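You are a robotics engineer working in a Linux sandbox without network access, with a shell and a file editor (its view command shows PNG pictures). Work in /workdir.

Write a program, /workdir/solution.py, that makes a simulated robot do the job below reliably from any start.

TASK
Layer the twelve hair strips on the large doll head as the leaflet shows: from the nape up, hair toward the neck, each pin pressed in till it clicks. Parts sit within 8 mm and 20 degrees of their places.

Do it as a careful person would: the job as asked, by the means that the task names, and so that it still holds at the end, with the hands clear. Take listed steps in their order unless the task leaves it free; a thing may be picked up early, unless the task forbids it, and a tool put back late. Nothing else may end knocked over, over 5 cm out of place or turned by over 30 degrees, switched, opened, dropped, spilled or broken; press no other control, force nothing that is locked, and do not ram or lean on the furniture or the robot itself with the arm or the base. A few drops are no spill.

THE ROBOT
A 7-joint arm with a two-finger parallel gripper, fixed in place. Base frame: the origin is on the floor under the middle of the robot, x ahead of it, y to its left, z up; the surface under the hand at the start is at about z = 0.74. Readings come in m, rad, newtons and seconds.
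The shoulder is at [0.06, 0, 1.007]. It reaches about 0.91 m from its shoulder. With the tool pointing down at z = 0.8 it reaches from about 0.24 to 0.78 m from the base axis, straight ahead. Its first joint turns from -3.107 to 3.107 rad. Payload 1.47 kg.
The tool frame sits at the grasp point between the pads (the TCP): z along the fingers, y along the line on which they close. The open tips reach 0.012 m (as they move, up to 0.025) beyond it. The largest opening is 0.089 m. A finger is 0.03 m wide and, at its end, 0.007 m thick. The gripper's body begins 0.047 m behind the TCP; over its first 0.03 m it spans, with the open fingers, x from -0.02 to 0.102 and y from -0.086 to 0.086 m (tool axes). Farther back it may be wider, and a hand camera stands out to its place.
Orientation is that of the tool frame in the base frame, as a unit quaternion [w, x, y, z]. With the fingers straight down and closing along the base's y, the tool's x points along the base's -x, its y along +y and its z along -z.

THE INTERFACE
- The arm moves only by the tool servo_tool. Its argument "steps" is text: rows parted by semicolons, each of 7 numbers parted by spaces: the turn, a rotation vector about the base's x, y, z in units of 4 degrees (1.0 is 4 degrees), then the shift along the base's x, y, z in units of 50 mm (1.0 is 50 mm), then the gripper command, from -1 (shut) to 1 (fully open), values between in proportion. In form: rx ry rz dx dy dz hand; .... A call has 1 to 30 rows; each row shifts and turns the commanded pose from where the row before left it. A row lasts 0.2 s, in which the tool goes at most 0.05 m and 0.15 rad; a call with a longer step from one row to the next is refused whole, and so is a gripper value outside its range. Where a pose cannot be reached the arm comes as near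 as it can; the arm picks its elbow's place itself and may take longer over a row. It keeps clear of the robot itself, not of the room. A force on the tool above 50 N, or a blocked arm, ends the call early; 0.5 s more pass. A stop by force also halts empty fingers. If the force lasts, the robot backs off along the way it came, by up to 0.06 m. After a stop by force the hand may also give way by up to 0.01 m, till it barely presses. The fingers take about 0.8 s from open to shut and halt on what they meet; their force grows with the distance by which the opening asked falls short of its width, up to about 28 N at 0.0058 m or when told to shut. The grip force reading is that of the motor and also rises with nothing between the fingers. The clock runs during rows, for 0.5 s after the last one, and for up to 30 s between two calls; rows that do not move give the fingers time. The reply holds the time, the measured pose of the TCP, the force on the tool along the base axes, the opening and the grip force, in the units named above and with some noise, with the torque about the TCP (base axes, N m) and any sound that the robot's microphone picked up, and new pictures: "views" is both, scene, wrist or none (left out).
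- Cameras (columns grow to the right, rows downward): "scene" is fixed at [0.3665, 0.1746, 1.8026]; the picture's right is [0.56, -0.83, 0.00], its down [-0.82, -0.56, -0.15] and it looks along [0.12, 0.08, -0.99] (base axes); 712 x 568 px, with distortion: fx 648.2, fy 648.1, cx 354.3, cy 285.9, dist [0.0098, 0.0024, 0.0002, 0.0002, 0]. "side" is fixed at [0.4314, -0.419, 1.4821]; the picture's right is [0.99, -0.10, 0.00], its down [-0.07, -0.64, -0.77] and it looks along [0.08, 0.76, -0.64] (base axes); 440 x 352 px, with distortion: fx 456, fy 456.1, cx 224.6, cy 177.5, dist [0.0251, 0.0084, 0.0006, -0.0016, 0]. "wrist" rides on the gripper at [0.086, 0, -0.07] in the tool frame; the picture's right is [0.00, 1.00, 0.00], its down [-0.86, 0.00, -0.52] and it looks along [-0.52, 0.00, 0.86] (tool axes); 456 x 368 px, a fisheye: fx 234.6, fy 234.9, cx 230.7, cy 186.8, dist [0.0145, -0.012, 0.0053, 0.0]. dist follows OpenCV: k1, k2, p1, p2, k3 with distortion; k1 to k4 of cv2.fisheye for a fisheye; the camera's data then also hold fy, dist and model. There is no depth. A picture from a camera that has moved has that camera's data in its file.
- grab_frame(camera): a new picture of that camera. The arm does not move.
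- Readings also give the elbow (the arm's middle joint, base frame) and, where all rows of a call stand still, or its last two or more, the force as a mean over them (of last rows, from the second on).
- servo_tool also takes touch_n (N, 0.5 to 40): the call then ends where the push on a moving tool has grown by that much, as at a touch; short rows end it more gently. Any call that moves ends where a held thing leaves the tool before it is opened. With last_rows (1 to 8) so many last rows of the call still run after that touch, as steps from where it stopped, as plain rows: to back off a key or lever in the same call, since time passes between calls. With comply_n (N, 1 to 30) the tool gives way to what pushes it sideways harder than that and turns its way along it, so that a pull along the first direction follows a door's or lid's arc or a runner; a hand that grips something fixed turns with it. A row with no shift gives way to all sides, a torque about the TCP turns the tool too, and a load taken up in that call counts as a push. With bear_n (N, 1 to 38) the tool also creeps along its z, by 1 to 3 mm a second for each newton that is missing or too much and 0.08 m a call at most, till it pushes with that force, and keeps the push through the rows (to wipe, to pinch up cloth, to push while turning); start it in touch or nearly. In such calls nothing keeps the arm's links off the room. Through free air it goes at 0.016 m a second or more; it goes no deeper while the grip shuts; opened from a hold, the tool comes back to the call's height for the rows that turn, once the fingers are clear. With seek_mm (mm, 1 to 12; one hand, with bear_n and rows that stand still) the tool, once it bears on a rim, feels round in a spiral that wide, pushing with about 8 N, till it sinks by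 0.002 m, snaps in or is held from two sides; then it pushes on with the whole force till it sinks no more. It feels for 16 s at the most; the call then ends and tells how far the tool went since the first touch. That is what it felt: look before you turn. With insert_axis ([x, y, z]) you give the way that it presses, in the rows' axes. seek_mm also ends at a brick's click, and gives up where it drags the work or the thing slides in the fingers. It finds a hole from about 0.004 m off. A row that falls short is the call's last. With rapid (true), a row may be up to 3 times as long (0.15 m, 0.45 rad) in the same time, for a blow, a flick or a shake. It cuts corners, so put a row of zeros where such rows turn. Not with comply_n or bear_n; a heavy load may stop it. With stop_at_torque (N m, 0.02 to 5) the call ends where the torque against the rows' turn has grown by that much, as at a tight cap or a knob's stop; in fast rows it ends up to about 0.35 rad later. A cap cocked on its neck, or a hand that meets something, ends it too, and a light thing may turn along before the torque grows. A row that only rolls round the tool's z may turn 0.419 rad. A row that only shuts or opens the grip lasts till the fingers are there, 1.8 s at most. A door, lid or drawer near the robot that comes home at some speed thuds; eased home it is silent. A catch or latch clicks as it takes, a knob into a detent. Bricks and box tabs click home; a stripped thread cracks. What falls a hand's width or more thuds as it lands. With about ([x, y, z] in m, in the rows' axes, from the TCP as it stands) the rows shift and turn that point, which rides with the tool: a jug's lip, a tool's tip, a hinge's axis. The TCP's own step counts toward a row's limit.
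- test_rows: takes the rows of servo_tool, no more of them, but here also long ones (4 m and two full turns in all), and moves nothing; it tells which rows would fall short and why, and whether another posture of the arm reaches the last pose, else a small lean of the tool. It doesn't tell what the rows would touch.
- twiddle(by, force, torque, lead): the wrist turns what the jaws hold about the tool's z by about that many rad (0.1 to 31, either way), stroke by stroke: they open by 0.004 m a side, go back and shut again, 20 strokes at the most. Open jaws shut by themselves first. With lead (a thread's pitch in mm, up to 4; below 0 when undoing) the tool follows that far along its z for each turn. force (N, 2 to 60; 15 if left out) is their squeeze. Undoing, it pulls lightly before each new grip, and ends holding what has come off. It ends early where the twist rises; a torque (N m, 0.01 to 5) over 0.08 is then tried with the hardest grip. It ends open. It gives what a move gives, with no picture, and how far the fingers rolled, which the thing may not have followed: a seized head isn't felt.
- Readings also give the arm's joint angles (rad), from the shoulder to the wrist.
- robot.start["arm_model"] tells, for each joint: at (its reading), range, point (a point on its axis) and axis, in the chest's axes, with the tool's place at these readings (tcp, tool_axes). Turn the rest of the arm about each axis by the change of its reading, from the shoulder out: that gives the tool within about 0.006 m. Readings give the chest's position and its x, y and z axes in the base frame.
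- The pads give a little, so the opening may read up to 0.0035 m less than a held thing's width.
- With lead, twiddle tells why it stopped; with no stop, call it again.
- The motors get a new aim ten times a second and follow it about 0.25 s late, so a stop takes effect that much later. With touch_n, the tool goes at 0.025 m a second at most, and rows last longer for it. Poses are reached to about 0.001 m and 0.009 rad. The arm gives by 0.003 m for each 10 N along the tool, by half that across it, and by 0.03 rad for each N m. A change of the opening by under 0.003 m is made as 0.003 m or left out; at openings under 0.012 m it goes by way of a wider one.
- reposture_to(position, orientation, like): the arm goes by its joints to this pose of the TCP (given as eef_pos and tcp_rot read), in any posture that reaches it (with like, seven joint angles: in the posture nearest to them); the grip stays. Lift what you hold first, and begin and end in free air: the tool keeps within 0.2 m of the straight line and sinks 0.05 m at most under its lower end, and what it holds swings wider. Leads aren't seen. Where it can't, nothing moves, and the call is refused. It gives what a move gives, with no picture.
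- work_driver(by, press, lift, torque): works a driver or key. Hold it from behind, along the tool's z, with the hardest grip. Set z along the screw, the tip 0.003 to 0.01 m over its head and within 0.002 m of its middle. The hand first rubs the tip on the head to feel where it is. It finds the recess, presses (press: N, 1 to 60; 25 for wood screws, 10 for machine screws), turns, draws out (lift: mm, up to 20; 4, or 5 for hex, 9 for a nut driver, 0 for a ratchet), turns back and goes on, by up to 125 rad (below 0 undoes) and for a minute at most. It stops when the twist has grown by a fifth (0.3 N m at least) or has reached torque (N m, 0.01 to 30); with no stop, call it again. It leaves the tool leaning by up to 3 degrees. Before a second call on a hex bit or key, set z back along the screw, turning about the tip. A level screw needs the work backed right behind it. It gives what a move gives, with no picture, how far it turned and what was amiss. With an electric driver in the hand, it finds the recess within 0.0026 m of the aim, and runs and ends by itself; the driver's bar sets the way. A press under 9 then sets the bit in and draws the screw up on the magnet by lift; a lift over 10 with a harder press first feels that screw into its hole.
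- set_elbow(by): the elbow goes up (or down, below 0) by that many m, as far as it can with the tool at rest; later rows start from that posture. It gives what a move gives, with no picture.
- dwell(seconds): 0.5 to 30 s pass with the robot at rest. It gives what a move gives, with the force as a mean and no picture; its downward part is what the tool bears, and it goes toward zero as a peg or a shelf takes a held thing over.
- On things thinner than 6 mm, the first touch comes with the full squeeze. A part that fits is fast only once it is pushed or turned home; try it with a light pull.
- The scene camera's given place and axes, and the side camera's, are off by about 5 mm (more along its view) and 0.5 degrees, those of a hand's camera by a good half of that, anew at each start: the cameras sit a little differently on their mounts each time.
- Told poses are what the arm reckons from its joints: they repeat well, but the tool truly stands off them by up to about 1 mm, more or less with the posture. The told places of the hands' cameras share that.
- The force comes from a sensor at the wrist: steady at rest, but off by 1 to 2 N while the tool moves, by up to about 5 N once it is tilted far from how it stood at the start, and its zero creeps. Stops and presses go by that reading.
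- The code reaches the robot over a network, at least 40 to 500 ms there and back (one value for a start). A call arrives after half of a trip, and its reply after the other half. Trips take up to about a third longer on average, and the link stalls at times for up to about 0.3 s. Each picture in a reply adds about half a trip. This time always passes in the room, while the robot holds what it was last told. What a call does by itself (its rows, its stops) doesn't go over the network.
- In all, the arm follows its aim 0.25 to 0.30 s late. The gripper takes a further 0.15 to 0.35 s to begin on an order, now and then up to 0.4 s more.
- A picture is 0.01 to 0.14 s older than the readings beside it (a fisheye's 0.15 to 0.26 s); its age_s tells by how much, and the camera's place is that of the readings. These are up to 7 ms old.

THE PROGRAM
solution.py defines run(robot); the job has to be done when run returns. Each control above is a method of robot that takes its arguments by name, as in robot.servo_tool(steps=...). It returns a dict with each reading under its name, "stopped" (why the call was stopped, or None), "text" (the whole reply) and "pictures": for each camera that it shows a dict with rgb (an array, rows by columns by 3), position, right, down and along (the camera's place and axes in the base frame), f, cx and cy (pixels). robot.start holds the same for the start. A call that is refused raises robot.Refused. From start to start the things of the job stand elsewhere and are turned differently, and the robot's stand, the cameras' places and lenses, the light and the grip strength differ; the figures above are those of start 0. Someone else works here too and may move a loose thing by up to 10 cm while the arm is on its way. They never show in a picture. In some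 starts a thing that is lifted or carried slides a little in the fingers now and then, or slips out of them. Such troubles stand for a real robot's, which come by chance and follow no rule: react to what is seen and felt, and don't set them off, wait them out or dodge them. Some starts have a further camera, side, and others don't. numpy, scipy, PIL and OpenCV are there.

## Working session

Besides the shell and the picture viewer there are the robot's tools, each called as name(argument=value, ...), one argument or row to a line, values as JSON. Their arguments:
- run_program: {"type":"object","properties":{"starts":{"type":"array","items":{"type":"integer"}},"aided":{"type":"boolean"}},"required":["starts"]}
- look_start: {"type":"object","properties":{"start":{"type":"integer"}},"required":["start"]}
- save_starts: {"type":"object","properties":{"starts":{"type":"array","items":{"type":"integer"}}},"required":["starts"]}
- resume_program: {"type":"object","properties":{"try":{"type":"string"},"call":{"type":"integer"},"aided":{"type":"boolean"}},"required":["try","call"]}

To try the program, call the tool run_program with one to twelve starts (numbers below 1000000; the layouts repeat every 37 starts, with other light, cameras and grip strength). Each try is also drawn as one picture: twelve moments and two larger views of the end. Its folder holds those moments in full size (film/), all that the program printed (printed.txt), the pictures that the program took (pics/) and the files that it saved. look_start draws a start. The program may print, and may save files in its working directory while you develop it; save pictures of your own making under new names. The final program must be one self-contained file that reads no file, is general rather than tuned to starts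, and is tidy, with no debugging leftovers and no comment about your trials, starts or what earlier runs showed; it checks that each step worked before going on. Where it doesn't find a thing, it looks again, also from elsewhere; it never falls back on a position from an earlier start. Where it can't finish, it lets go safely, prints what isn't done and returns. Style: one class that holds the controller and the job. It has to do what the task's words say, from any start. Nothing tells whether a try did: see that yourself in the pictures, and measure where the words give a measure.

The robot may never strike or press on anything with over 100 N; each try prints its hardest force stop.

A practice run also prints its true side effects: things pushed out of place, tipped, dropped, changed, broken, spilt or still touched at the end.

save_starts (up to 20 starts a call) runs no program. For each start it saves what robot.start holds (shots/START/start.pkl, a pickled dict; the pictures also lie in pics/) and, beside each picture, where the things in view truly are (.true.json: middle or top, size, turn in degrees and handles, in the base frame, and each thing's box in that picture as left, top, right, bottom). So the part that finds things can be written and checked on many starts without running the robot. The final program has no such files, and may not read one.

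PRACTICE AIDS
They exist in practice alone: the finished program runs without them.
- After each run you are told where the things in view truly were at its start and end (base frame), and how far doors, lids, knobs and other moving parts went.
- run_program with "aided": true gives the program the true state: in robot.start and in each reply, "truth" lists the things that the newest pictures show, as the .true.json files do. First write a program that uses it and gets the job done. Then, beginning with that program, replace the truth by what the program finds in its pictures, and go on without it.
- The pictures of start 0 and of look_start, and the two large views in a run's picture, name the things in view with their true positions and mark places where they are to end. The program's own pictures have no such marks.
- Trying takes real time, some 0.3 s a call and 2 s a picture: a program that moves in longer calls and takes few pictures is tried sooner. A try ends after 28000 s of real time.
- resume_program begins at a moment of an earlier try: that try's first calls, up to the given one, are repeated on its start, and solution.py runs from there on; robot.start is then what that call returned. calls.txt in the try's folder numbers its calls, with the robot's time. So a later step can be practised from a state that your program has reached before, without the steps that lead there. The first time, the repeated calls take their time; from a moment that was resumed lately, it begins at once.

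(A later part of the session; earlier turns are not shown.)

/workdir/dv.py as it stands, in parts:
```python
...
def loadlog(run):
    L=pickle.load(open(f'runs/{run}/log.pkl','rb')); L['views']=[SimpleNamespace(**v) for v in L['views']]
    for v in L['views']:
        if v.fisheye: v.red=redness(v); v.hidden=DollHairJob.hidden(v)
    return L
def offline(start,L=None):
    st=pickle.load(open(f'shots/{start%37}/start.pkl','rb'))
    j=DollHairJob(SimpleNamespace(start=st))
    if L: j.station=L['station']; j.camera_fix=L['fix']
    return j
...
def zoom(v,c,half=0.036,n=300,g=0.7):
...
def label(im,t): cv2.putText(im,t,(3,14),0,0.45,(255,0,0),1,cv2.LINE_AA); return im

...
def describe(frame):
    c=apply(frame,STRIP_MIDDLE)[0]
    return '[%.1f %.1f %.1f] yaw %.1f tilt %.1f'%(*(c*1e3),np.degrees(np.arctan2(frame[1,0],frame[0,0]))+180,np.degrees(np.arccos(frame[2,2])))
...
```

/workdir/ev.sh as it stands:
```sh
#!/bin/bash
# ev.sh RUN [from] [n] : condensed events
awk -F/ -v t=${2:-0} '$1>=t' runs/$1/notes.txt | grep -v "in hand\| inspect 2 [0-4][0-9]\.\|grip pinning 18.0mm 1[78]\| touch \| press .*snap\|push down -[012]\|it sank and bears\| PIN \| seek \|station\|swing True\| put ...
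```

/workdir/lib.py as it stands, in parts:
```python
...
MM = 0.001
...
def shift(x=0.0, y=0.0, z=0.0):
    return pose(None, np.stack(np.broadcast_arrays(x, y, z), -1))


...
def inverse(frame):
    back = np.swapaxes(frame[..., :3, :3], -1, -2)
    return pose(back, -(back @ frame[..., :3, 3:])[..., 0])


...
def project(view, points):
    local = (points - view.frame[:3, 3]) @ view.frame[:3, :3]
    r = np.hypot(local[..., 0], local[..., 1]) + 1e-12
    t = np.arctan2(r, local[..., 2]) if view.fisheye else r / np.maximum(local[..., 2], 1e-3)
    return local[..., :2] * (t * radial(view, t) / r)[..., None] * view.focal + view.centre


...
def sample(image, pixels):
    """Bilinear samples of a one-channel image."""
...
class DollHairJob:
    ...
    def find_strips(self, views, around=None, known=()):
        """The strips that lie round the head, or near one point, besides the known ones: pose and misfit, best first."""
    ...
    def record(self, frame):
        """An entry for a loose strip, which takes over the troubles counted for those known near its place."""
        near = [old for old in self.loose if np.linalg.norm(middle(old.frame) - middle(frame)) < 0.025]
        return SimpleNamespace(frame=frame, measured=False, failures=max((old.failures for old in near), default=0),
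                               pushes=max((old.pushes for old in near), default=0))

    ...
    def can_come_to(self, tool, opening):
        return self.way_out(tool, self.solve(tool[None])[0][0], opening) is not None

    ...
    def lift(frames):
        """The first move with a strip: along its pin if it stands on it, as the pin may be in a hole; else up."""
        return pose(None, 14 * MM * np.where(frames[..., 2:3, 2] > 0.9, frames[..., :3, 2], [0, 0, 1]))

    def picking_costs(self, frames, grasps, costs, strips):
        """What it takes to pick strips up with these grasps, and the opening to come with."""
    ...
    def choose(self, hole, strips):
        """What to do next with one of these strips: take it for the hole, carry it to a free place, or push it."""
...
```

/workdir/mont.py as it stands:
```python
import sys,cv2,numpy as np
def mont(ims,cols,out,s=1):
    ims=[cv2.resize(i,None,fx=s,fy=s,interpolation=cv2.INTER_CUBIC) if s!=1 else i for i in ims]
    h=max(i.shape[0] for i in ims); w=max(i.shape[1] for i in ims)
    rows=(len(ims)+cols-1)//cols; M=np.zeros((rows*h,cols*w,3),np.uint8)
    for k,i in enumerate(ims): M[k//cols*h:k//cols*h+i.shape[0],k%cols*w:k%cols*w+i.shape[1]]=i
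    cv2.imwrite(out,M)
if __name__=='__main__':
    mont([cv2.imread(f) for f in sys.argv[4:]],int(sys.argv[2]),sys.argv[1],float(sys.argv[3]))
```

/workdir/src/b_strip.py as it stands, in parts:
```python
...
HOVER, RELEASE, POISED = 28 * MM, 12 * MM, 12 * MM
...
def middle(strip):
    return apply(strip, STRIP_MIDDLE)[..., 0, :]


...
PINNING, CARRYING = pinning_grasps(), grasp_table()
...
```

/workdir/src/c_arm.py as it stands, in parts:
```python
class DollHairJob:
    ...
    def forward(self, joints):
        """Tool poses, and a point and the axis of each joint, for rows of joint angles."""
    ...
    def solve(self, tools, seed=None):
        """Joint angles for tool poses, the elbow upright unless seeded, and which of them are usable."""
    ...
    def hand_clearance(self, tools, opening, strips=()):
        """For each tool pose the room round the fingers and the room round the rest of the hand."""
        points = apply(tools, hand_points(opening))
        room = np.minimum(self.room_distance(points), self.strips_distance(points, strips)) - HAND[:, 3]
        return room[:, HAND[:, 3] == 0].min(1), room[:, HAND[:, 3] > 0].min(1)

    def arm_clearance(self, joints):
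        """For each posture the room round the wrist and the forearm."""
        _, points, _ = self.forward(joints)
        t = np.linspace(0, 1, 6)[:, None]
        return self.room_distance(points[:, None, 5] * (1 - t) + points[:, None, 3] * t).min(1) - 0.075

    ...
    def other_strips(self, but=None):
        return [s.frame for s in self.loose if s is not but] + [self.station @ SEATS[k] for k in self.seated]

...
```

run_program(
  starts=[45,48,56,61,65,53,41,55,57,38],
)

```text
start 45: the program ran to its end; ended at 1045 s after 588 calls; force stops 0; side effects: none; picture: runs/014_start45/film.png
truly, at the start (base frame, m): pinned hair strip middle [0.512, -0.372, 0.744], turned 106.0 degrees; pinned hair strip middle [0.194, -0.481, 0.751], turned -40.0 degrees; pinned hair strip middle [0.354, -0.21, 0.744], turned 132.0 degrees; pinned hair strip middle [0.309, -0.146, 0.744], turned -131.0 degrees; pinned hair strip middle [0.393, -0.445, 0.744], turned 77.0 degrees; pinned hair strip middle [0.05, -0.489, 0.751], turned -91.0 degrees; pinned hair strip middle [0.098, -0.382, 0.751], turned -9.0 degrees; pinned hair strip middle [0.023, -0.408, 0.751], turned 50.0 degrees; pinned hair strip middle [0.336, -0.491, 0.744], turned 119.0 degrees; pinned hair strip middle [0.131, -0.584, 0.744], turned -21.0 degrees; pinned hair strip middle [0.301, -0.437, 0.744], turned 0.0 degrees; pinned hair strip middle [0.287, -0.563, 0.751], turned -54.0 degrees; cracked eye middle [-0.028, -0.594, 0.757], turned -135.0 degrees; leaflet middle [0.455, -0.599, 0.873], turned -135.0 degrees; blue eye middle [-0.059, -0.715, 0.804], turned -135.0 degrees; face plate middle [-0.078, -0.721, 0.818], turned -135.0 degrees
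truly, at the end (base frame, m): pinned hair strip middle [0.237, -0.333, 0.886], turned -145.0 degrees; pinned hair strip middle [0.227, -0.37, 0.895], turned -136.0 degrees; pinned hair strip middle [0.189, -0.382, 0.886], turned -125.0 degrees; pinned hair strip middle [0.22, -0.32, 0.881], turned -144.0 degrees; pinned hair strip middle [0.184, -0.328, 0.876], turned -135.0 degrees; pinned hair strip middle [0.203, -0.4, 0.882], turned -123.0 degrees; pinned hair strip middle [0.256, -0.347, 0.882], turned -148.0 degrees; pinned hair strip middle [0.175, -0.365, 0.881], turned -126.0 degrees; pinned hair strip middle [0.206, -0.309, 0.869], turned -145.0 degrees; pinned hair strip middle [0.196, -0.34, 0.889], turned -135.0 degrees; pinned hair strip middle [0.211, -0.355, 0.895], turned -135.0 degrees; pinned hair strip middle [0.165, -0.35, 0.869], turned -126.0 degrees; leaflet middle [0.455, -0.599, 0.873], turned -135.0 degrees; lace card middle [0.436, -0.193, 0.748], turned -42.0 degrees; doll eye box middle [0.357, -0.117, 0.748], turned -51.0 degrees; doll hairbrush middle [0.524, -0.283, 0.748], turned -47.0 degrees
truly, parts that move: teal mailer right inner wall turns from 90 (shut) to 0 (open) degrees: 0 at the start, 0 to 0 on the way, 0 at the end; teal mailer right wall top turns from 90 (shut) to 0 (open) degrees: 0 at the start, 0 to 0 on the way, 0 at the end; teal mailer right back ear turns from 90 (shut) to 0 (open) degrees: 0 at the start, 0 to 0 on the way, 0 at the end; teal mailer right lid wing turns from 90 (shut) to 0 (open) degrees: 0 at the start, 0 to 0 on the way, 0 at the end
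All twelve strips are pinned.
cpu 109

start 48: the program ran to its end; ended at 1998 s after 1094 calls; force stops 0; side effects: none; picture: runs/014_start48/film.png
truly, at the start (base frame, m): pinned hair strip middle [0.235, 0.608, 0.751], turned 0.0 degrees; pinned hair strip middle [0.385, 0.591, 0.744], turned -178.0 degrees; pinned hair strip middle [0.43, 0.506, 0.744], turned -58.0 degrees; pinned hair strip middle [0.375, 0.366, 0.744], turned 2.0 degrees; pinned hair strip middle [0.533, 0.341, 0.744], turned -23.0 degrees; pinned hair strip middle [0.543, 0.457, 0.744], turned -9.0 degrees; pinned hair strip middle [0.592, 0.291, 0.751], turned 169.0 degrees; pinned hair strip middle [0.511, 0.529, 0.744], turned -101.0 degrees; pinned hair strip middle [0.491, 0.588, 0.744], turned -180.0 degrees; pinned hair strip middle [0.409, 0.287, 0.75], turned 138.0 degrees; pinned hair strip middle [0.674, 0.44, 0.744], turned -107.0 degrees; pinned hair strip middle [0.641, 0.557, 0.751], turned -66.0 degrees
truly, at the end (base frame, m): pinned hair strip middle [0.42, 0.382, 0.881], turned -10.0 degrees; pinned hair strip middle [0.423, 0.364, 0.869], turned -8.0 degrees; pinned hair strip middle [0.487, 0.403, 0.886], turned 10.0 degrees; pinned hair strip middle [0.452, 0.4, 0.895], turned 0.0 degrees; pinned hair strip middle [0.452, 0.422, 0.895], turned -1.0 degrees; pinned hair strip middle [0.417, 0.403, 0.886], turned -12.0 degrees; pinned hair strip middle [0.49, 0.426, 0.882], turned 13.0 degrees; pinned hair strip middle [0.484, 0.382, 0.881], turned 10.0 degrees; pinned hair strip middle [0.452, 0.379, 0.889], turned 0.0 degrees; pinned hair strip middle [0.481, 0.364, 0.869], turned 9.0 degrees; pinned hair strip middle [0.452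, 0.361, 0.876], turned 0.0 degrees; pinned hair strip middle [0.414, 0.426, 0.882], turned -14.0 degrees; leaflet middle [0.452, 0.746, 0.873], turned 0.0 degrees; lace card middle [0.178, 0.445, 0.748], turned 93.0 degrees; doll eye box middle [0.18, 0.335, 0.748], turned 84.0 degrees; doll hairbrush middle [0.18, 0.571, 0.748], turned 88.0 degrees
truly, parts that move: teal mailer right inner wall turns from 90 (shut) to 0 (open) degrees: 0 at the start, 0 to 0 on the way, 0 at the end; teal mailer right wall top turns from 90 (shut) to 0 (open) degrees: 0 at the start, 0 to 0 on the way, 0 at the end; teal mailer right lid wing turns from 90 (shut) to 0 (open) degrees: 0 at the start, 0 to 0 on the way, 0 at the end; teal mailer right back ear turns from 90 (shut) to 0 (open) degrees: 0 at the start, 0 to 0 on the way, 0 at the end
All twelve strips are pinned.
cpu 270

start 56: the program ran to its end; ended at 2716 s after 1443 calls; force stops 0; side effects: none; picture: runs/014_start56/film.png
truly, at the start (base frame, m): pinned hair strip middle [0.44, 0.712, 0.756], turned -135.0 degrees; pinned hair strip middle [0.59, 0.555, 0.744], turned 168.0 degrees; pinned hair strip middle [0.387, 0.752, 0.744], turned 48.0 degrees; pinned hair strip middle [0.302, 0.661, 0.744], turned 178.0 degrees; pinned hair strip middle [0.512, 0.531, 0.744], turned 87.0 degrees; pinned hair strip middle [0.495, 0.643, 0.744], turned -70.0 degrees; pinned hair strip middle [0.261, 0.439, 0.744], turned -53.0 degrees; pinned hair strip middle [0.632, 0.394, 0.744], turned -162.0 degrees; pinned hair strip middle [0.544, 0.304, 0.751], turned -56.0 degrees; pinned hair strip middle [0.481, 0.447, 0.744], turned -119.0 degrees; pinned hair strip middle [0.444, 0.551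, 0.744], turned -61.0 degrees; pinned hair strip middle [0.644, 0.508, 0.756], turned 45.0 degrees
truly, at the end (base frame, m): pinned hair strip middle [0.44, 0.712, 0.756], turned -135.0 degrees; pinned hair strip middle [0.368, 0.485, 0.886], turned -56.0 degrees; pinned hair strip middle [0.435, 0.45, 0.882], turned -32.0 degrees; pinned hair strip middle [0.355, 0.468, 0.881], turned -54.0 degrees; pinned hair strip middle [0.344, 0.453, 0.869], turned -54.0 degrees; pinned hair strip middle [0.363, 0.431, 0.876], turned -45.0 degrees; pinned hair strip middle [0.4, 0.423, 0.881], turned -37.0 degrees; pinned hair strip middle [0.386, 0.412, 0.869], turned -35.0 degrees; pinned hair strip middle [0.417, 0.436, 0.886], turned -36.0 degrees; pinned hair strip middle [0.391, 0.458, 0.895], turned -45.0 degrees; pinned hair strip middle [0.376, 0.444, 0.889], turned -44.0 degrees; pinned hair strip middle [0.406, 0.474, 0.895], turned -46.0 degrees; leaflet middle [0.635, 0.703, 0.873], turned -45.0 degrees; lace card middle [0.228, 0.684, 0.748], turned 48.0 degrees; doll eye box middle [0.152, 0.605, 0.748], turned 39.0 degrees; doll hairbrush middle [0.319, 0.771, 0.748], turned 43.0 degrees
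truly, parts that move: teal mailer right inner wall turns from 90 (shut) to 0 (open) degrees: 0 at the start, 0 to 0 on the way, 0 at the end; teal mailer right wall top turns from 90 (shut) to 0 (open) degrees: 0 at the start, 0 to 0 on the way, 0 at the end
Not done: 11 of 12 strips are pinned; the other strips could not be taken and pinned.
cpu 332

start 61: the program ran to its end; ended at 1443 s after 832 calls; force stops 0; side effects: none; picture: runs/014_start61/film.png
truly, at the start (base frame, m): pinned hair strip middle [0.22, 0.593, 0.744], turned -52.0 degrees; pinned hair strip middle [0.261, 0.406, 0.744], turned 56.0 degrees; pinned hair strip middle [0.482, 0.55, 0.744], turned 87.0 degrees; pinned hair strip middle [0.2, 0.479, 0.744], turned 64.0 degrees; pinned hair strip middle [0.481, 0.408, 0.75], turned -9.0 degrees; pinned hair strip middle [0.485, 0.648, 0.751], turned 143.0 degrees; pinned hair strip middle [0.559, 0.336, 0.74], turned -140.0 degrees; pinned hair strip middle [0.538, 0.595, 0.744], turned -154.0 degrees; pinned hair strip middle [0.53, 0.49, 0.744], turned -43.0 degrees; pinned hair strip middle [0.393, 0.366, 0.744], turned -48.0 degrees; pinned hair strip middle [0.42, 0.602, 0.744], turned 77.0 degrees; pinned hair strip middle [0.509, 0.284, 0.744], turned 121.0 degrees
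truly, at the end (base frame, m): pinned hair strip middle [0.363, 0.431, 0.876], turned -45.0 degrees; pinned hair strip middle [0.344, 0.453, 0.869], turned -55.0 degrees; pinned hair strip middle [0.416, 0.437, 0.887], turned -39.0 degrees; pinned hair strip middle [0.4, 0.423, 0.881], turned -36.0 degrees; pinned hair strip middle [0.406, 0.474, 0.895], turned -45.0 degrees; pinned hair strip middle [0.382, 0.503, 0.882], turned -59.0 degrees; pinned hair strip middle [0.355, 0.468, 0.881], turned -53.0 degrees; pinned hair strip middle [0.368, 0.485, 0.886], turned -55.0 degrees; pinned hair strip middle [0.385, 0.412, 0.869], turned -36.0 degrees; pinned hair strip middle [0.436, 0.45, 0.882], turned -31.0 degrees; pinned hair strip middle [0.391, 0.458, 0.895], turned -45.0 degrees; pinned hair strip middle [0.376, 0.443, 0.889], turned -43.0 degrees; leaflet middle [0.635, 0.699, 0.873], turned -45.0 degrees; lace card middle [0.228, 0.684, 0.748], turned 48.0 degrees; doll eye box middle [0.152, 0.605, 0.748], turned 39.0 degrees; doll hairbrush middle [0.319, 0.771, 0.748], turned 43.0 degrees
truly, parts that move: teal mailer right inner wall turns from 90 (shut) to 0 (open) degrees: 0 at the start, 0 to 0 on the way, 0 at the end; teal mailer right wall top turns from 90 (shut) to 0 (open) degrees: 0 at the start, 0 to 0 on the way, 0 at the end; teal mailer right front ear turns from 90 (shut) to 0 (open) degrees: -0 at the start, -0 to -0 on the way, -0 at the end
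All twelve strips are pinned.
cpu 180

start 65: the program ran to its end; ended at 1661 s after 802 calls; force stops 0; side effects: none; picture: runs/014_start65/film.png
truly, at the start (base frame, m): pinned hair strip middle [0.493, 0.416, 0.748], turned -59.0 degrees; pinned hair strip middle [0.45, 0.359, 0.744], turned -15.0 degrees; pinned hair strip middle [0.426, 0.516, 0.744], turned 133.0 degrees; pinned hair strip middle [0.536, 0.33, 0.744], turned 49.0 degrees; pinned hair strip middle [0.569, 0.435, 0.744], turned -110.0 degrees; pinned hair strip middle [0.313, 0.302, 0.756], turned -135.0 degrees; pinned hair strip middle [0.24, 0.285, 0.744], turned 26.0 degrees; pinned hair strip middle [0.369, 0.275, 0.751], turned 116.0 degrees; pinned hair strip middle [0.462, 0.128, 0.744], turned 52.0 degrees; pinned hair strip middle [0.603, 0.298, 0.744], turned 174.0 degrees; pinned hair strip middle [0.533, 0.186, 0.744], turned 143.0 degrees; pinned hair strip middle [0.672, 0.339, 0.744], turned -136.0 degrees; doll eye box middle [0.223, 0.392, 0.748], turned 39.0 degrees
truly, at the end (base frame, m): pinned hair strip middle [0.461, 0.246, 0.895], turned -46.0 degrees; pinned hair strip middle [0.453, 0.291, 0.882], turned -57.0 degrees; pinned hair strip middle [0.434, 0.219, 0.876], turned -44.0 degrees; pinned hair strip middle [0.488, 0.224, 0.886], turned -34.0 degrees; pinned hair strip middle [0.415, 0.241, 0.869], turned -54.0 degrees; pinned hair strip middle [0.506, 0.238, 0.882], turned -31.0 degrees; pinned hair strip middle [0.471, 0.211, 0.881], turned -36.0 degrees; pinned hair strip middle [0.477, 0.262, 0.895], turned -46.0 degrees; pinned hair strip middle [0.447, 0.232, 0.889], turned -45.0 degrees; pinned hair strip middle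 [0.439, 0.273, 0.886], turned -55.0 degrees; pinned hair strip middle [0.426, 0.256, 0.881], turned -54.0 degrees; leaflet middle [0.705, 0.491, 0.873], turned -45.0 degrees; lace card middle [0.299, 0.472, 0.748], turned 48.0 degrees; doll eye box middle [0.223, 0.392, 0.748], turned 39.0 degrees; doll hairbrush middle [0.39, 0.559, 0.748], turned 43.0 degrees; cracked eye middle [0.7, 0.007, 0.757], turned -45.0 degrees
truly, parts that move: teal mailer right inner wall turns from 90 (shut) to 0 (open) degrees: 0 at the start, 0 to 0 on the way, 0 at the end; teal mailer right wall top turns from 90 (shut) to 0 (open) degrees: 0 at the start, 0 to 0 on the way, 0 at the end
All twelve strips are pinned.
cpu 179

start 53: the program ran to its end; ended at 1599 s after 852 calls; force stops 0; side effects: none; picture: runs/014_start53/film.png
truly, at the start (base frame, m): pinned hair strip middle [0.375, 0.314, 0.748], turned -21.0 degrees; pinned hair strip middle [0.563, 0.487, 0.744], turned 118.0 degrees; pinned hair strip middle [0.564, 0.312, 0.744], turned -42.0 degrees; pinned hair strip middle [0.498, 0.112, 0.744], turned 1.0 degrees; pinned hair strip middle [0.325, 0.448, 0.751], turned 23.0 degrees; pinned hair strip middle [0.371, 0.359, 0.748], turned -71.0 degrees; pinned hair strip middle [0.599, 0.383, 0.744], turned 57.0 degrees; pinned hair strip middle [0.477, 0.441, 0.744], turned -173.0 degrees; pinned hair strip middle [0.617, 0.454, 0.744], turned 33.0 degrees; pinned hair strip middle [0.744, 0.326, 0.744], turned -24.0 degrees; pinned hair strip middle [0.499, 0.241, 0.744], turned 139.0 degrees; pinned hair strip middle [0.477, 0.177, 0.751], turned 133.0 degrees; cracked eye middle [0.7, 0.078, 0.757], turned -45.0 degrees
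truly, at the end (base frame, m): pinned hair strip middle [0.477, 0.333, 0.895], turned -45.0 degrees; pinned hair strip middle [0.447, 0.302, 0.889], turned -44.0 degrees; pinned hair strip middle [0.461, 0.317, 0.895], turned -45.0 degrees; pinned hair strip middle [0.488, 0.294, 0.886], turned -34.0 degrees; pinned hair strip middle [0.456, 0.271, 0.869], turned -36.0 degrees; pinned hair strip middle [0.439, 0.344, 0.886], turned -55.0 degrees; pinned hair strip middle [0.434, 0.29, 0.876], turned -44.0 degrees; pinned hair strip middle [0.426, 0.327, 0.881], turned -54.0 degrees; pinned hair strip middle [0.415, 0.312, 0.869], turned -55.0 degrees; pinned hair strip middle [0.453, 0.362, 0.882], turned -59.0 degrees; pinned hair strip middle [0.507, 0.308, 0.882], turned -30.0 degrees; pinned hair strip middle [0.47, 0.282, 0.882], turned -39.0 degrees; leaflet middle [0.696, 0.569, 0.873], turned -47.0 degrees; lace card middle [0.299, 0.542, 0.748], turned 48.0 degrees; doll eye box middle [0.223, 0.463, 0.748], turned 39.0 degrees; doll hairbrush middle [0.39, 0.63, 0.748], turned 43.0 degrees
truly, parts that move: teal mailer right inner wall turns from 90 (shut) to 0 (open) degrees: 0 at the start, 0 to 0 on the way, 0 at the end; teal mailer right wall top turns from 90 (shut) to 0 (open) degrees: 0 at the start, 0 to 0 on the way, 0 at the end
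All twelve strips are pinned.
cpu 181

start 41: the program ran to its end; ended at 1242 s after 696 calls; force stops 0; side effects: none; picture: runs/014_start41/film.png
truly, at the start (base frame, m): pinned hair strip middle [0.511, 0.404, 0.744], turned -148.0 degrees; pinned hair strip middle [0.36, 0.595, 0.744], turned 133.0 degrees; pinned hair strip middle [0.281, 0.253, 0.75], turned 147.0 degrees; pinned hair strip middle [0.424, 0.234, 0.744], turned -77.0 degrees; pinned hair strip middle [0.199, 0.393, 0.748], turned 6.0 degrees; pinned hair strip middle [0.4, 0.143, 0.744], turned -99.0 degrees; pinned hair strip middle [0.431, 0.419, 0.744], turned -146.0 degrees; pinned hair strip middle [0.222, 0.308, 0.744], turned 120.0 degrees; pinned hair strip middle [0.543, 0.207, 0.749], turned -74.0 degrees; pinned hair strip middle [0.512, 0.49, 0.744], turned 61.0 degrees; pinned hair strip middle [0.665, 0.282, 0.744], turned 66.0 degrees; pinned hair strip middle [0.564, 0.434, 0.744], turned 32.0 degrees; doll eye box middle [0.152, 0.463, 0.748], turned 39.0 degrees
truly, at the end (base frame, m): pinned hair strip middle [0.4, 0.282, 0.881], turned -37.0 degrees; pinned hair strip middle [0.417, 0.295, 0.886], turned -35.0 degrees; pinned hair strip middle [0.344, 0.312, 0.869], turned -54.0 degrees; pinned hair strip middle [0.382, 0.362, 0.883], turned -57.0 degrees; pinned hair strip middle [0.435, 0.309, 0.882], turned -32.0 degrees; pinned hair strip middle [0.368, 0.344, 0.886], turned -55.0 degrees; pinned hair strip middle [0.391, 0.317, 0.895], turned -45.0 degrees; pinned hair strip middle [0.386, 0.27, 0.869], turned -35.0 degrees; pinned hair strip middle [0.406, 0.332, 0.895], turned -44.0 degrees; pinned hair strip middle [0.363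, 0.289, 0.876], turned -44.0 degrees; pinned hair strip middle [0.355, 0.326, 0.881], turned -53.0 degrees; pinned hair strip middle [0.376, 0.302, 0.889], turned -45.0 degrees; leaflet middle [0.635, 0.561, 0.873], turned -45.0 degrees; lace card middle [0.228, 0.542, 0.748], turned 48.0 degrees; doll eye box middle [0.152, 0.463, 0.748], turned 39.0 degrees; doll hairbrush middle [0.319, 0.63, 0.748], turned 43.0 degrees
truly, parts that move: teal mailer right inner wall turns from 90 (shut) to 0 (open) degrees: 0 at the start, 0 to 0 on the way, 0 at the end; teal mailer right wall top turns from 90 (shut) to 0 (open) degrees: 0 at the start, 0 to 0 on the way, 0 at the end; teal mailer right lid wing turns from 90 (shut) to 0 (open) degrees: 0 at the start, 0 to 0 on the way, 0 at the end
All twelve strips are pinned.
cpu 160

start 55: the program ran to its end; ended at 1753 s after 1027 calls; force stops 0; side effects: none; picture: runs/014_start55/film.png
truly, at the start (base frame, m): pinned hair strip middle [0.745, 0.459, 0.744], turned 31.0 degrees; pinned hair strip middle [0.572, 0.457, 0.744], turned 51.0 degrees; pinned hair strip middle [0.483, 0.292, 0.75], turned 59.0 degrees; pinned hair strip middle [0.691, 0.189, 0.744], turned 41.0 degrees; pinned hair strip middle [0.623, 0.341, 0.748], turned -129.0 degrees; pinned hair strip middle [0.494, 0.382, 0.748], turned 158.0 degrees; pinned hair strip middle [0.463, 0.095, 0.744], turned 3.0 degrees; pinned hair strip middle [0.488, 0.192, 0.748], turned 118.0 degrees; pinned hair strip middle [0.79, 0.289, 0.744], turned -142.0 degrees; pinned hair strip middle [0.762, 0.025, 0.74], turned -93.0 degrees; pinned hair strip middle [0.707, 0.267, 0.744], turned -42.0 degrees; pinned hair strip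 middle [0.791, 0.162, 0.748], turned -12.0 degrees
truly, at the end (base frame, m): pinned hair strip middle [0.622, 0.248, 0.895], turned -90.0 degrees; pinned hair strip middle [0.564, 0.277, 0.87], turned -98.0 degrees; pinned hair strip middle [0.564, 0.219, 0.869], turned -81.0 degrees; pinned hair strip middle [0.603, 0.214, 0.886], turned -80.0 degrees; pinned hair strip middle [0.626, 0.286, 0.882], turned -103.0 degrees; pinned hair strip middle [0.582, 0.28, 0.881], turned -99.0 degrees; pinned hair strip middle [0.562, 0.248, 0.876], turned -89.0 degrees; pinned hair strip middle [0.6, 0.248, 0.895], turned -90.0 degrees; pinned hair strip middle [0.603, 0.283, 0.886], turned -99.0 degrees; pinned hair strip middle [0.582, 0.216, 0.881], turned -81.0 degrees; pinned hair strip middle [0.579, 0.248, 0.889], turned -89.0 degrees; pinned hair strip middle [0.626, 0.211, 0.882], turned -77.0 degrees; leaflet middle [0.946, 0.248, 0.873], turned -90.0 degrees; lace card middle [0.645, 0.522, 0.748], turned 3.0 degrees; doll eye box middle [0.535, 0.52, 0.748], turned -6.0 degrees; doll hairbrush middle [0.771, 0.52, 0.748], turned -2.0 degrees
truly, parts that move: teal mailer right inner wall turns from 90 (shut) to 0 (open) degrees: 0 at the start, 0 to 0 on the way, 0 at the end; teal mailer right wall top turns from 90 (shut) to 0 (open) degrees: 0 at the start, 0 to 0 on the way, 0 at the end; teal mailer right front ear turns from 90 (shut) to 0 (open) degrees: -0 at the start, -0 to -0 on the way, -0 at the end
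All twelve strips are pinned.
cpu 260

start 57: the program ran to its end; ended at 1506 s after 904 calls; force stops 0; side effects: none; picture: runs/014_start57/film.png
truly, at the start (base frame, m): pinned hair strip middle [0.332, 0.433, 0.744], turned 135.0 degrees; pinned hair strip middle [0.536, 0.397, 0.751], turned 49.0 degrees; pinned hair strip middle [0.41, 0.424, 0.744], turned -133.0 degrees; pinned hair strip middle [0.442, 0.475, 0.744], turned -89.0 degrees; pinned hair strip middle [0.266, 0.391, 0.748], turned -79.0 degrees; pinned hair strip middle [0.122, 0.388, 0.744], turned 162.0 degrees; pinned hair strip middle [0.471, 0.193, 0.744], turned 126.0 degrees; pinned hair strip middle [0.317, 0.225, 0.744], turned 123.0 degrees; pinned hair strip middle [0.213, 0.318, 0.744], turned 157.0 degrees; pinned hair strip middle [0.586, 0.268, 0.744], turned -30.0 degrees; pinned hair strip middle [0.266, 0.553, 0.744], turned 110.0 degrees; pinned hair strip middle [0.426, 0.314, 0.744], turned 4.0 degrees
truly, at the end (base frame, m): pinned hair strip middle [0.284, 0.327, 0.881], turned -54.0 degrees; pinned hair strip middle [0.315, 0.271, 0.869], turned -35.0 degrees; pinned hair strip middle [0.305, 0.302, 0.889], turned -46.0 degrees; pinned hair strip middle [0.329, 0.281, 0.881], turned -36.0 degrees; pinned hair strip middle [0.335, 0.333, 0.895], turned -45.0 degrees; pinned hair strip middle [0.347, 0.295, 0.886], turned -35.0 degrees; pinned hair strip middle [0.32, 0.317, 0.895], turned -45.0 degrees; pinned hair strip middle [0.311, 0.362, 0.882], turned -58.0 degrees; pinned hair strip middle [0.365, 0.309, 0.882], turned -32.0 degrees; pinned hair strip middle [0.293, 0.29, 0.876], turned -44.0 degrees; pinned hair strip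 middle [0.273, 0.312, 0.869], turned -55.0 degrees; pinned hair strip middle [0.297, 0.344, 0.886], turned -59.0 degrees; leaflet middle [0.568, 0.556, 0.873], turned -45.0 degrees; lace card middle [0.158, 0.542, 0.748], turned 48.0 degrees; doll eye box middle [0.081, 0.463, 0.748], turned 39.0 degrees; doll hairbrush middle [0.248, 0.63, 0.748], turned 43.0 degrees
truly, parts that move: teal mailer right inner wall turns from 90 (shut) to 0 (open) degrees: 0 at the start, 0 to 0 on the way, 0 at the end; teal mailer right wall top turns from 90 (shut) to 0 (open) degrees: 0 at the start, 0 to 0 on the way, 0 at the end
All twelve strips are pinned.
cpu 206

start 38: the program ran to its end; ended at 1363 s after 799 calls; force stops 0; side effects: none; picture: runs/014_start38/film.png
truly, at the start (base frame, m): pinned hair strip middle [0.483, 0.571, 0.751], turned -158.0 degrees; pinned hair strip middle [0.549, 0.516, 0.744], turned 61.0 degrees; pinned hair strip middle [0.449, 0.501, 0.748], turned -82.0 degrees; pinned hair strip middle [0.245, 0.475, 0.744], turned 130.0 degrees; pinned hair strip middle [0.329, 0.537, 0.744], turned 174.0 degrees; pinned hair strip middle [0.267, 0.352, 0.744], turned 67.0 degrees; pinned hair strip middle [0.65, 0.321, 0.75], turned 156.0 degrees; pinned hair strip middle [0.437, 0.248, 0.744], turned 75.0 degrees; pinned hair strip middle [0.416, 0.181, 0.744], turned 35.0 degrees; pinned hair strip middle [0.518, 0.166, 0.744], turned 107.0 degrees; pinned hair strip middle [0.593, 0.426, 0.744], turned 175.0 degrees; pinned hair strip middle [0.538, 0.363, 0.744], turned 162.0 degrees; doll eye box middle [0.187, 0.499, 0.748], turned 39.0 degrees; teal mailer right front ear middle [0.046, 0.631, 0.741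], turned to -0.0 degrees (shut 90.0, open 0.0); teal mailer right inner wall middle [0.179, 0.634, 0.741], turned to 0.0 degrees (shut 90.0, open 0.0); teal mailer right wall top middle [0.151, 0.662, 0.741], turned to 0.0 degrees (shut 90.0, open 0.0)
truly, at the end (base frame, m): pinned hair strip middle [0.411, 0.338, 0.889], turned -45.0 degrees; pinned hair strip middle [0.38, 0.347, 0.869], turned -54.0 degrees; pinned hair strip middle [0.404, 0.379, 0.886], turned -55.0 degrees; pinned hair strip middle [0.398, 0.325, 0.876], turned -46.0 degrees; pinned hair strip middle [0.426, 0.353, 0.895], turned -45.0 degrees; pinned hair strip middle [0.435, 0.317, 0.881], turned -36.0 degrees; pinned hair strip middle [0.471, 0.344, 0.882], turned -31.0 degrees; pinned hair strip middle [0.441, 0.368, 0.895], turned -46.0 degrees; pinned hair strip middle [0.421, 0.306, 0.869], turned -36.0 degrees; pinned hair strip middle [0.417, 0.397, 0.882], turned -59.0 degrees; pinned hair strip middle [0.39, 0.362, 0.881], turned -54.0 degrees; pinned hair strip middle [0.452, 0.33, 0.886], turned -35.0 degrees; leaflet middle [0.67, 0.597, 0.873], turned -45.0 degrees; lace card middle [0.264, 0.578, 0.748], turned 48.0 degrees; doll eye box middle [0.187, 0.499, 0.748], turned 39.0 degrees; doll hairbrush middle [0.354, 0.665, 0.748], turned 43.0 degrees
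truly, parts that move: teal mailer right front ear turns from 90 (shut) to 0 (open) degrees: -0 at the start, -0 to -0 on the way, -0 at the end; teal mailer right inner wall turns from 90 (shut) to 0 (open) degrees: 0 at the start, 0 to 0 on the way, 0 at the end; teal mailer right wall top turns from 90 (shut) to 0 (open) degrees: 0 at the start, 0 to 0 on the way, 0 at the end
All twelve strips are pinned.
cpu 251
```

```bash
cd /workdir; cp -r src src_014; cp solution.py sol_014.py; ./ev.sh 014_start56 1150 70
```

```text
1218/646 PUSH at [196, 210, 4] hair -86 tilt 18 hand -14,40 cost -5.4 z1 [-120.0, -0.0]
1237/653 push down 0.9
1246/656 pushed [-83.8 -84.9 0.2] [-30.0 -50.0 2.7]
1268/668 inspect 2 inf None <328.3 692.7 743.5 y49 t18>
1275/672 inspect 3 inf None <328.3 692.7 743.5 y49 t18>
1275/672   nearby <296.9 676.1 743.4 y12 t18> 18.6
1275/672 CARRY at [78, 220, 4] hair -123 tilt 18 hand -10,-0 cost 2.3 hair
1404/743 CARRY at [205, -144, 15] hair -90 tilt 6 hand 21,0 cost 3.9 length
1576/828 search 1 11 [28]
1631/857 search 1 11 [28]
1692/889 search 1 11 [30]
1749/921 search 1 11 [29]
1815/959 search 1 11 [28]
1866/989 search 1 11 [29]
1927/1023 search 1 11 [23]
1982/1051 search 1 11 [28]
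2040/1084 search 1 11 [31]
2099/1115 search 1 11 [24]
2162/1152 search 1 11 [28]
2216/1180 search 1 11 [29]
2274/1208 search 1 11 [33]
2339/1245 search 1 11 [28]
2402/1281 search 1 11 [31]
2462/1312 search 1 11 [25]
2511/1335 search 1 11 [28]
2573/1367 search 1 11 [30]
2634/1398 search 1 11 [28]
2701/1433 search 1 11 [31]
```

```bash
cd /workdir; cat > fl.sh <<'E'
#!/bin/bash
for r in "$@"; do awk -v r=$(basename $r) '/CARRY/ && /tilt 1[0-8][0-9]/ {f=1; printf "%s %s", r, $0; next} f&&/ grip /{printf " | grip %s",$5} f&&/blocked/{printf " BLOCKED\n"; f=0} f&&/ put /{printf " | put %s %s p%s f%s", $7,$8,$10,$12; g=1; f=0; x=$13; y=$14; sub("<","",x); next} g&&/ inspect /{ a=$5; sub("<","",a); printf " -> %s %.0f\n",$9,sqrt((a-x)^2+($6-y)^2); g=0} g&&/CARRY|PIN|PUSH/{printf "\n"; g=0}' $r/notes.txt; done | sed 's/ fails [0-9]//; s/mm//g; s/_start/_/; s/ skew 0//; s/CARRY at//' | cut -c1-150
E
chmod +x fl.sh; ./fl.sh runs/014*; for r in runs/014*; do echo $r $(grep -c " PIN " $r/notes.txt) carry $(grep -c CARRY $r/notes.txt) push $(grep -c PUSH $r/notes.txt) search $(grep -c search $r/notes.txt) blocked $(grep -c blocked $r/notes.txt) noclick $(grep -c "NO CLICK" $r/notes.txt) heard $(grep -c heard $r/notes.txt) gofail $(grep -c "go failed" $r/notes.txt); done; grep -h review runs/014*/notes.txt | head -4
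```

```text
014_41 882/491  [11, -220, 11] hair 172 tilt 173 hand -39,7 cost 7.0 pin | grip 4.0 | put t75> -0.8 p67 f0 -> t47> 11
014_45 683/379  [-29, -208, 11] hair 44 tilt 172 hand -42,-5 cost 5.9 pin | grip 4.0 | put t70> -0.5 p73 f4 -> t18> 9
014_48 635/347  [198, 217, 11] hair -1 tilt 172 hand -42,7 cost 7.8 pin | grip 4.2 | put t72> 0.2 p67 f7 -> t18> 17
014_55 932/562  [114, -48, 11] hair -149 tilt 173 hand 8,1 cost 10.6 pin | grip 3.9 | put t173> 0.3 p8 f1 -> t173> 1
014_55 978/591  [-60, 209, 11] hair -2 tilt 173 hand -43,1 cost 6.1 pin | grip 3.9 | put t70> -0.8 p74 f3 -> t18> 6
014_56 729/380  [-10, -218, 11] hair -12 tilt 173 hand -42,-7 cost 6.9 pin | grip 4.0 | put t73> 0.4 p67 f1 -> y-105 766
014_56 812/424  [185, 65, 11] hair 147 tilt 172 hand 67,-8 cost 8.5 pin | grip 4.0 | put t73> 0.4 p-38 f6 -> t74> 11
014_57 930/560  [128, 53, 12] hair -80 tilt 171 hand -40,4 cost 7.4 pin | grip 4.0 | put t68> -0.0 p79 f13 -> t17> 4
014_61 1265/722  [191, 67, 11] hair -172 tilt 172 hand 22,-2 cost 10.6 pin | grip 4.1 | put t172> 1.1 p22 f2 -> t172> 2
014_61 1310/748  [136, -61, 11] hair 88 tilt 172 hand -43,1 cost 6.7 pin | grip 4.1 | put t70> 0.4 p74 f4 -> t18> 4
014_65 1381/656  [-55, 86, 11] hair 159 tilt 172 hand 64,7 cost 8.9 pin | grip 3.5 | put t75> 0.5 p-43 f1 -> t18> 17
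runs/014_start38 12 carry 3 push 10 search 1 blocked 0 noclick 0 heard 0 gofail 0
runs/014_start41 12 carry 6 push 2 search 1 blocked 0 noclick 0 heard 0 gofail 1
runs/014_start45 12 carry 4 push 0 search 1 blocked 0 noclick 0 heard 0 gofail 0
runs/014_start48 12 carry 9 push 9 search 3 blocked 0 noclick 0 heard 0 gofail 0
runs/014_start53 13 carry 6 push 6 search 1 blocked 0 noclick 1 heard 0 gofail 0
runs/014_start55 12 carry 11 push 11 search 1 blocked 1 noclick 0 heard 0 gofail 0
runs/014_start56 11 carry 11 push 1 search 21 blocked 0 noclick 0 heard 0 gofail 0
runs/014_start57 16 carry 5 push 4 search 2 blocked 0 noclick 3 heard 0 gofail 1
runs/014_start61 12 carry 8 push 4 search 1 blocked 0 noclick 0 heard 0 gofail 0
runs/014_start65 12 carry 6 push 5 search 1 blocked 0 noclick 0 heard 0 gofail 0
1356/792 review [0, 27, 0, 18, 27, 18, 27, 27, 27, 9, 27, 9] [0, 0, 0, 0, 0, 0, 0, 0, 0, 0, 0, 0]
1236/692 review [0, 27, 0, 18, 27, 18, 27, 27, 27, 9, 27, 9] [0, 0, 0, 0, 0, 0, 0, 0, 0, 0, 0, 0]
1038/578 review [0, 27, 0, 27, 27, 27, 27, 27, 27, 0, 27, 0] [0, 0, 0, 0, 0, 0, 0, 0, 0, 0, 0, 0]
1991/1086 review [0, 27, 0, 27, 27, 27, 27, 27, 27, 0, 27, 9] [0, 0, 0, 0, 0, 0, 0, 0, 0, 0, 0, 0]
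```

```bash
cd /workdir; export OMP_NUM_THREADS=1; cat > t35.py <<'E'
from dv import *
run=sys.argv[1]; st=int(run.split('start')[1]); L=loadlog(run); j=offline(st,L); j.seated=list(range(11))
V=[v for v in L['views'] if v.fisheye][-11:-1]; F=j.find_strips(V)[0][0]
print(describe(F),(inverse(j.station)@F).round(3), j.station[:3,3])
C=CARRYING; T=F@C.tool; ok=T[:,2,2]<-0.2
for gap in (6*MM,):
    f,h=j.hand_clearance(T[ok],C.width[ok]+gap); q,u=j.solve(T[ok]); at=j.forward(q)[0]; err=np.linalg.norm(at[:,:3,3]-T[ok][:,:3,3],axis=1)
    good=(f>0.0005)&(h>0.0); print(ok.sum(),good.sum(),(good&u).sum(),(good&(err<0.001)).sum())
    idx=np.flatnonzero(good); idx=idx[np.argsort(err[idx]+0.02*np.maximum(0.42-q[idx,3],0))][:14]
    for k in idx:
        t=T[ok][k]; g=C[ok][k]; S=inverse(j.station)@t
        print(g['name'],g['skew'],'c%.1f'%g['cost'],'z',S[:3,2].round(2),'x',S[:3,0].round(2),'f %.1f h %.1f err %.1f'%(f[k]*1e3,h[k]*1e3,err[k]*1e3),q[k].round(2),u[k])
print(j.limits)
ims=[label(zoom(v,middle(F),0.08,260)[0],'%.0f'%v.clock) for v in V if np.linalg.norm(v.frame[:3,3]-middle(F))<0.36 and sample(v.hidden,project(v,middle(F)[None]))[0]==0]
mont(ims[:5],5,'v/a.png')
E
python t35.py 014_start56
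```

```text
[440.7 712.5 754.6] yaw 225.1 tilt 6.4 [[ 0.994 -0.001 -0.111  0.206]
 [ 0.001  1.     0.002  0.125]
 [ 0.111 -0.002  0.994  0.015]
 [ 0.     0.     0.     1.   ]] [0.3972 0.4653 0.7398]
7146 81 7 7
length 0.0 c3.0 z [ 0.78 -0.   -0.62] x [0.62 0.   0.78] f 1.9 h 26.4 err 0.0 [ 1.43  1.18 -0.54  1.29 -0.14 -0.07  0.78] True
length 7.0 c3.9 z [ 0.91 -0.12 -0.4 ] x [0.4  0.   0.92] f 0.7 h 0.8 err 0.0 [ 1.77  1.54 -1.07  1.33  0.24 -0.16  1.04] True
length 0.0 c3.0 z [ 0.69 -0.   -0.72] x [0.72 0.   0.69] f 1.8 h 29.5 err 0.0 [ 1.26  1.12 -0.29  1.2  -0.35  0.14  0.78] True
length 0.0 c3.0 z [ 0.48 -0.   -0.88] x [0.88 0.   0.48] f 0.8 h 32.6 err 0.0 [ 1.14  1.16 -0.07  0.96 -0.19  0.55  0.49] True
length 0.0 c3.0 z [ 0.48 -0.   -0.88] x [-0.88 -0.   -0.48] f 0.8 h 20.6 err 0.0 [ 1.14  1.16 -0.07  0.96 -0.19  0.55 -2.66] True
length 0.0 c2.9 z [ 0.86 -0.   -0.52] x [0.52 0.   0.86] f 2.1 h 16.5 err 0.0 [ 1.55  1.29 -0.65  1.32  0.31 -0.23  0.51] True
length 0.0 c2.9 z [ 0.92  0.   -0.4 ] x [0.4  0.   0.92] f 2.5 h 3.5 err 0.0 [ 1.56  1.38 -0.59  1.26  0.69 -0.39  0.15] True
length 0.0 c2.9 z [ 0.36 -0.   -0.93] x [0.93 0.   0.36] f 2.3 h 17.0 err 9.7 [ 1.12  1.35 -0.06  0.54 -0.08  0.89  0.37] False
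length 0.0 c2.9 z [ 0.36 -0.   -0.93] x [-0.93 -0.   -0.36] f 2.3 h 34.9 err 9.7 [ 1.12  1.35 -0.06  0.54 -0.08  0.89 -2.77] False
length 14.0 c4.3 z [ 0.24 -0.   -0.97] x [-0.94 -0.24 -0.23] f 0.7 h 33.0 err 30.9 [ 1.09  1.32  0.02  0.56 -0.1   1.02 -3.01] False
length 14.0 c4.3 z [ 0.24 -0.   -0.97] x [0.94 0.24 0.23] f 0.7 h 6.1 err 31.3 [ 1.11  1.3  -0.04  0.58 -0.04  1.01  0.09] False
end 0.0 c1.9 z [ 0.11 -0.   -0.99] x [-0.  1. -0.] f 1.8 h 19.8 err 35.8 [ 1.06  1.4  -0.02  0.37 -0.01  1.22 -1.3 ] False
end 0.0 c1.9 z [ 0.11 -0.   -0.99] x [ 0. -1.  0.] f 1.8 h 19.8 err 35.9 [ 1.06  1.4  -0.02  0.36 -0.01  1.23  1.84] False
length 0.0 c2.9 z [ 0.24 -0.   -0.97] x [-0.97 -0.   -0.24] f 2.8 h 35.3 err 34.6 [ 1.1   1.58 -0.06  0.09 -0.02  1.2  -2.82] False
[[-3.0543  3.0543]
 [-2.0246  2.0595]
 [-3.0543  3.0543]
 [-0.0524  3.1591]
 [-3.0543  3.0543]
 [-1.6581  3.1067]
 [-3.0543  3.0543]]
```

View /workdir/v/a.png

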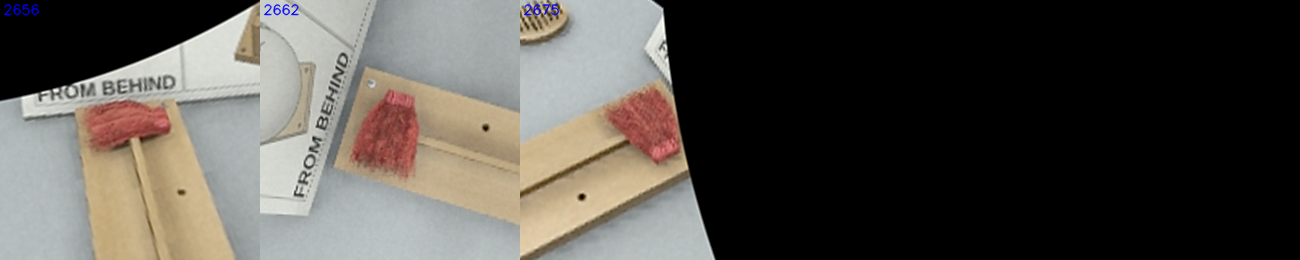

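```bash
cd /workdir; export OMP_NUM_THREADS=1; cat > t36.py <<'E'
from dv import *
run='014_start56'; st=56; L=loadlog(run); j=offline(st,L); j.seated=list(range(11))
V=[v for v in L['views'] if v.fisheye][-11:-1]; F=j.find_strips(V)[0][0]; s=j.record(F); j.loose=[s]; O=j.other_strips(s)
C=CARRYING; T=F@C.tool; idx=np.flatnonzero(T[:,2,2]<-0.2)
f,h=j.hand_clearance(T[idx],C.width[idx]+6*MM); q,u=j.solve(T[idx]); good=(f>0.0012)&(h>0.003)&u
for k,qq in zip(idx[good],q[good]):
    t=T[k]; w=C.width[k]; o=w+6*MM
    stages=[(t,o),(shift(z=MM)@t,w),(j.lift(F)@t,w),(t@shift(z=-HOVER/2),o),(t@shift(z=-HOVER),o)]
    print('pitch %.0f'%np.degrees(np.arcsin(t[2,0])),[tuple((np.array(j.hand_clearance(a[None],b,O))[:,0]*1e3).round(1).tolist()) for a,b in stages],'arm %.0f'%(j.arm_clearance(qq[None])[0]*1e3),j.solve((t@shift(z=-HOVER))[None])[1],j.can_come_to(t@shift(z=-HOVER),o),j.picking_costs(F,C[[k]],C.cost[[k]],O)[0])
print(j.choose(11,[s]))
E
python t36.py; ./ev.sh 014_start56 700 16;  ./ev.sh 014_start57 1000 50; ./ev.sh 014_start53 0 200 | grep -B3 -A6 "NO CLICK"
```

```text
pitch 44 [(1.8, 29.5), (2.2, 29.6), (15.1, 42.5), (11.9, 39.5), (22.0, 49.6)] arm -7 [ True] True [inf]
pitch 51 [(1.9, 26.4), (2.4, 26.6), (15.3, 39.5), (10.7, 35.1), (19.4, 43.8)] arm -25 [ True] True [inf]
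pitch 59 [(2.1, 16.5), (2.6, 17.5), (15.5, 30.0), (9.3, 23.5), (16.6, 30.5)] arm -24 [ True] True [inf]
pitch 66 [(2.5, 3.5), (3.1, 4.3), (16.0, 16.1), (8.1, 8.3), (13.7, 13.5)] arm -26 [ True] True [inf]
None
729/380 CARRY at [-10, -218, 11] hair -12 tilt 173 hand -42,-7 cost 6.9 pin
772/402 put t18
803/418 inspect 2 inf None <471.9 603.0 743.5 y-105 t18>
812/424 inspect 3 35.8 <482.5 641.8 750.8 y102 t172> <471.9 603.0 743.5 y-105 t18>
812/424 CARRY at [185, 65, 11] hair 147 tilt 172 hand 67,-8 cost 8.5 pin
847/443 put t18
874/459 CARRY at [129, 66, 11] hair -165 tilt 74 hand 2,-2 cost 6.5 length skew 7
903/472 put t18
998/529 CARRY at [46, -73, 4] hair 106 tilt 18 hand 42,-1 cost 2.0 end
1112/591 CARRY at [199, -72, 4] hair 34 tilt 18 hand -27,-1 cost 2.5 hair
1135/601 put t18
1218/646 PUSH at [196, 210, 4] hair -86 tilt 18 hand -14,40 cost -5.4 z1 [-120.0, -0.0]
1237/653 push down 0.9
1246/656 pushed [-83.8 -84.9 0.2] [-30.0 -50.0 2.7]
1268/668 inspect 2 inf None <328.3 692.7 743.5 y49 t18>
1275/672 inspect 3 inf None <328.3 692.7 743.5 y49 t18>
1055/632 CARRY at [-85, 76, 4] hair 22 tilt 18 hand 10,-14 cost 4.0 end skew 14
1167/697 PUSH at [4, 91, 8] hair 150 tilt 45 hand -28,12 cost -3.6 z-2 [120.0, -0.0]
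1186/706 push down 0.3
1190/708 pushed [28.7 28.8 1.0] [0.4 0.3 2.8]
1210/722 CARRY at [30, 79, 4] hair 119 tilt 18 hand 55,1 cost 2.9 hair
1330/794 PUSH at [-78, -62, 4] hair -10 tilt 17 hand -28,12 cost -1.7 z-2 [21.0, -21.0]
1343/798 push down 4.4
1368/813 PUSH at [-78, -62, 4] hair -11 tilt 17 hand -28,12 cost -1.5 z-2 [21.0, -21.0]
1383/821 push down 3.8
1387/823 pushed [30.6 0.7 0.4] [-0.9 0.6 2.3]
1397/831 CARRY at [-58, -76, 4] hair -4 tilt 18 hand 5,-16 cost 4.6 end skew 14
1500/898 review [0, 27, 0, 27, 27, 18, 27, 27, 27, 0, 27, 9] [0, 0, 0, 0, 0, 0, 0, 0, 0, 0, 0, 0]
46/29 search 12 0 [20, 21, 22, 25, 25, 26, 28, 29, 30, 31, 32, 33]
135/63 press 6.8 [3.9 3.1 32.3] NO CLICK
173/86 CARRY at [161, 0, 4] hair 152 tilt 18 hand 10,1 cost 2.3 hair
657/334 CARRY at [-128, -171, 4] hair -133 tilt 17 hand 10,2 cost 2.4 hair
766/397 CARRY at [59, -77, 4] hair -177 tilt 17 hand -5,-2 cost 0.6 end
883/463 PUSH at [-37, -81, 4] hair 4 tilt 17 hand -28,0 cost -2.3 z1 [120.0, -0.0]
906/470 pushed [83.1 84.4 0.0] [0.3 0.6 -0.3]
936/487 CARRY at [-44, 93, 7] hair 158 tilt 45 hand 37,-5 cost 6.2 length skew 7
```

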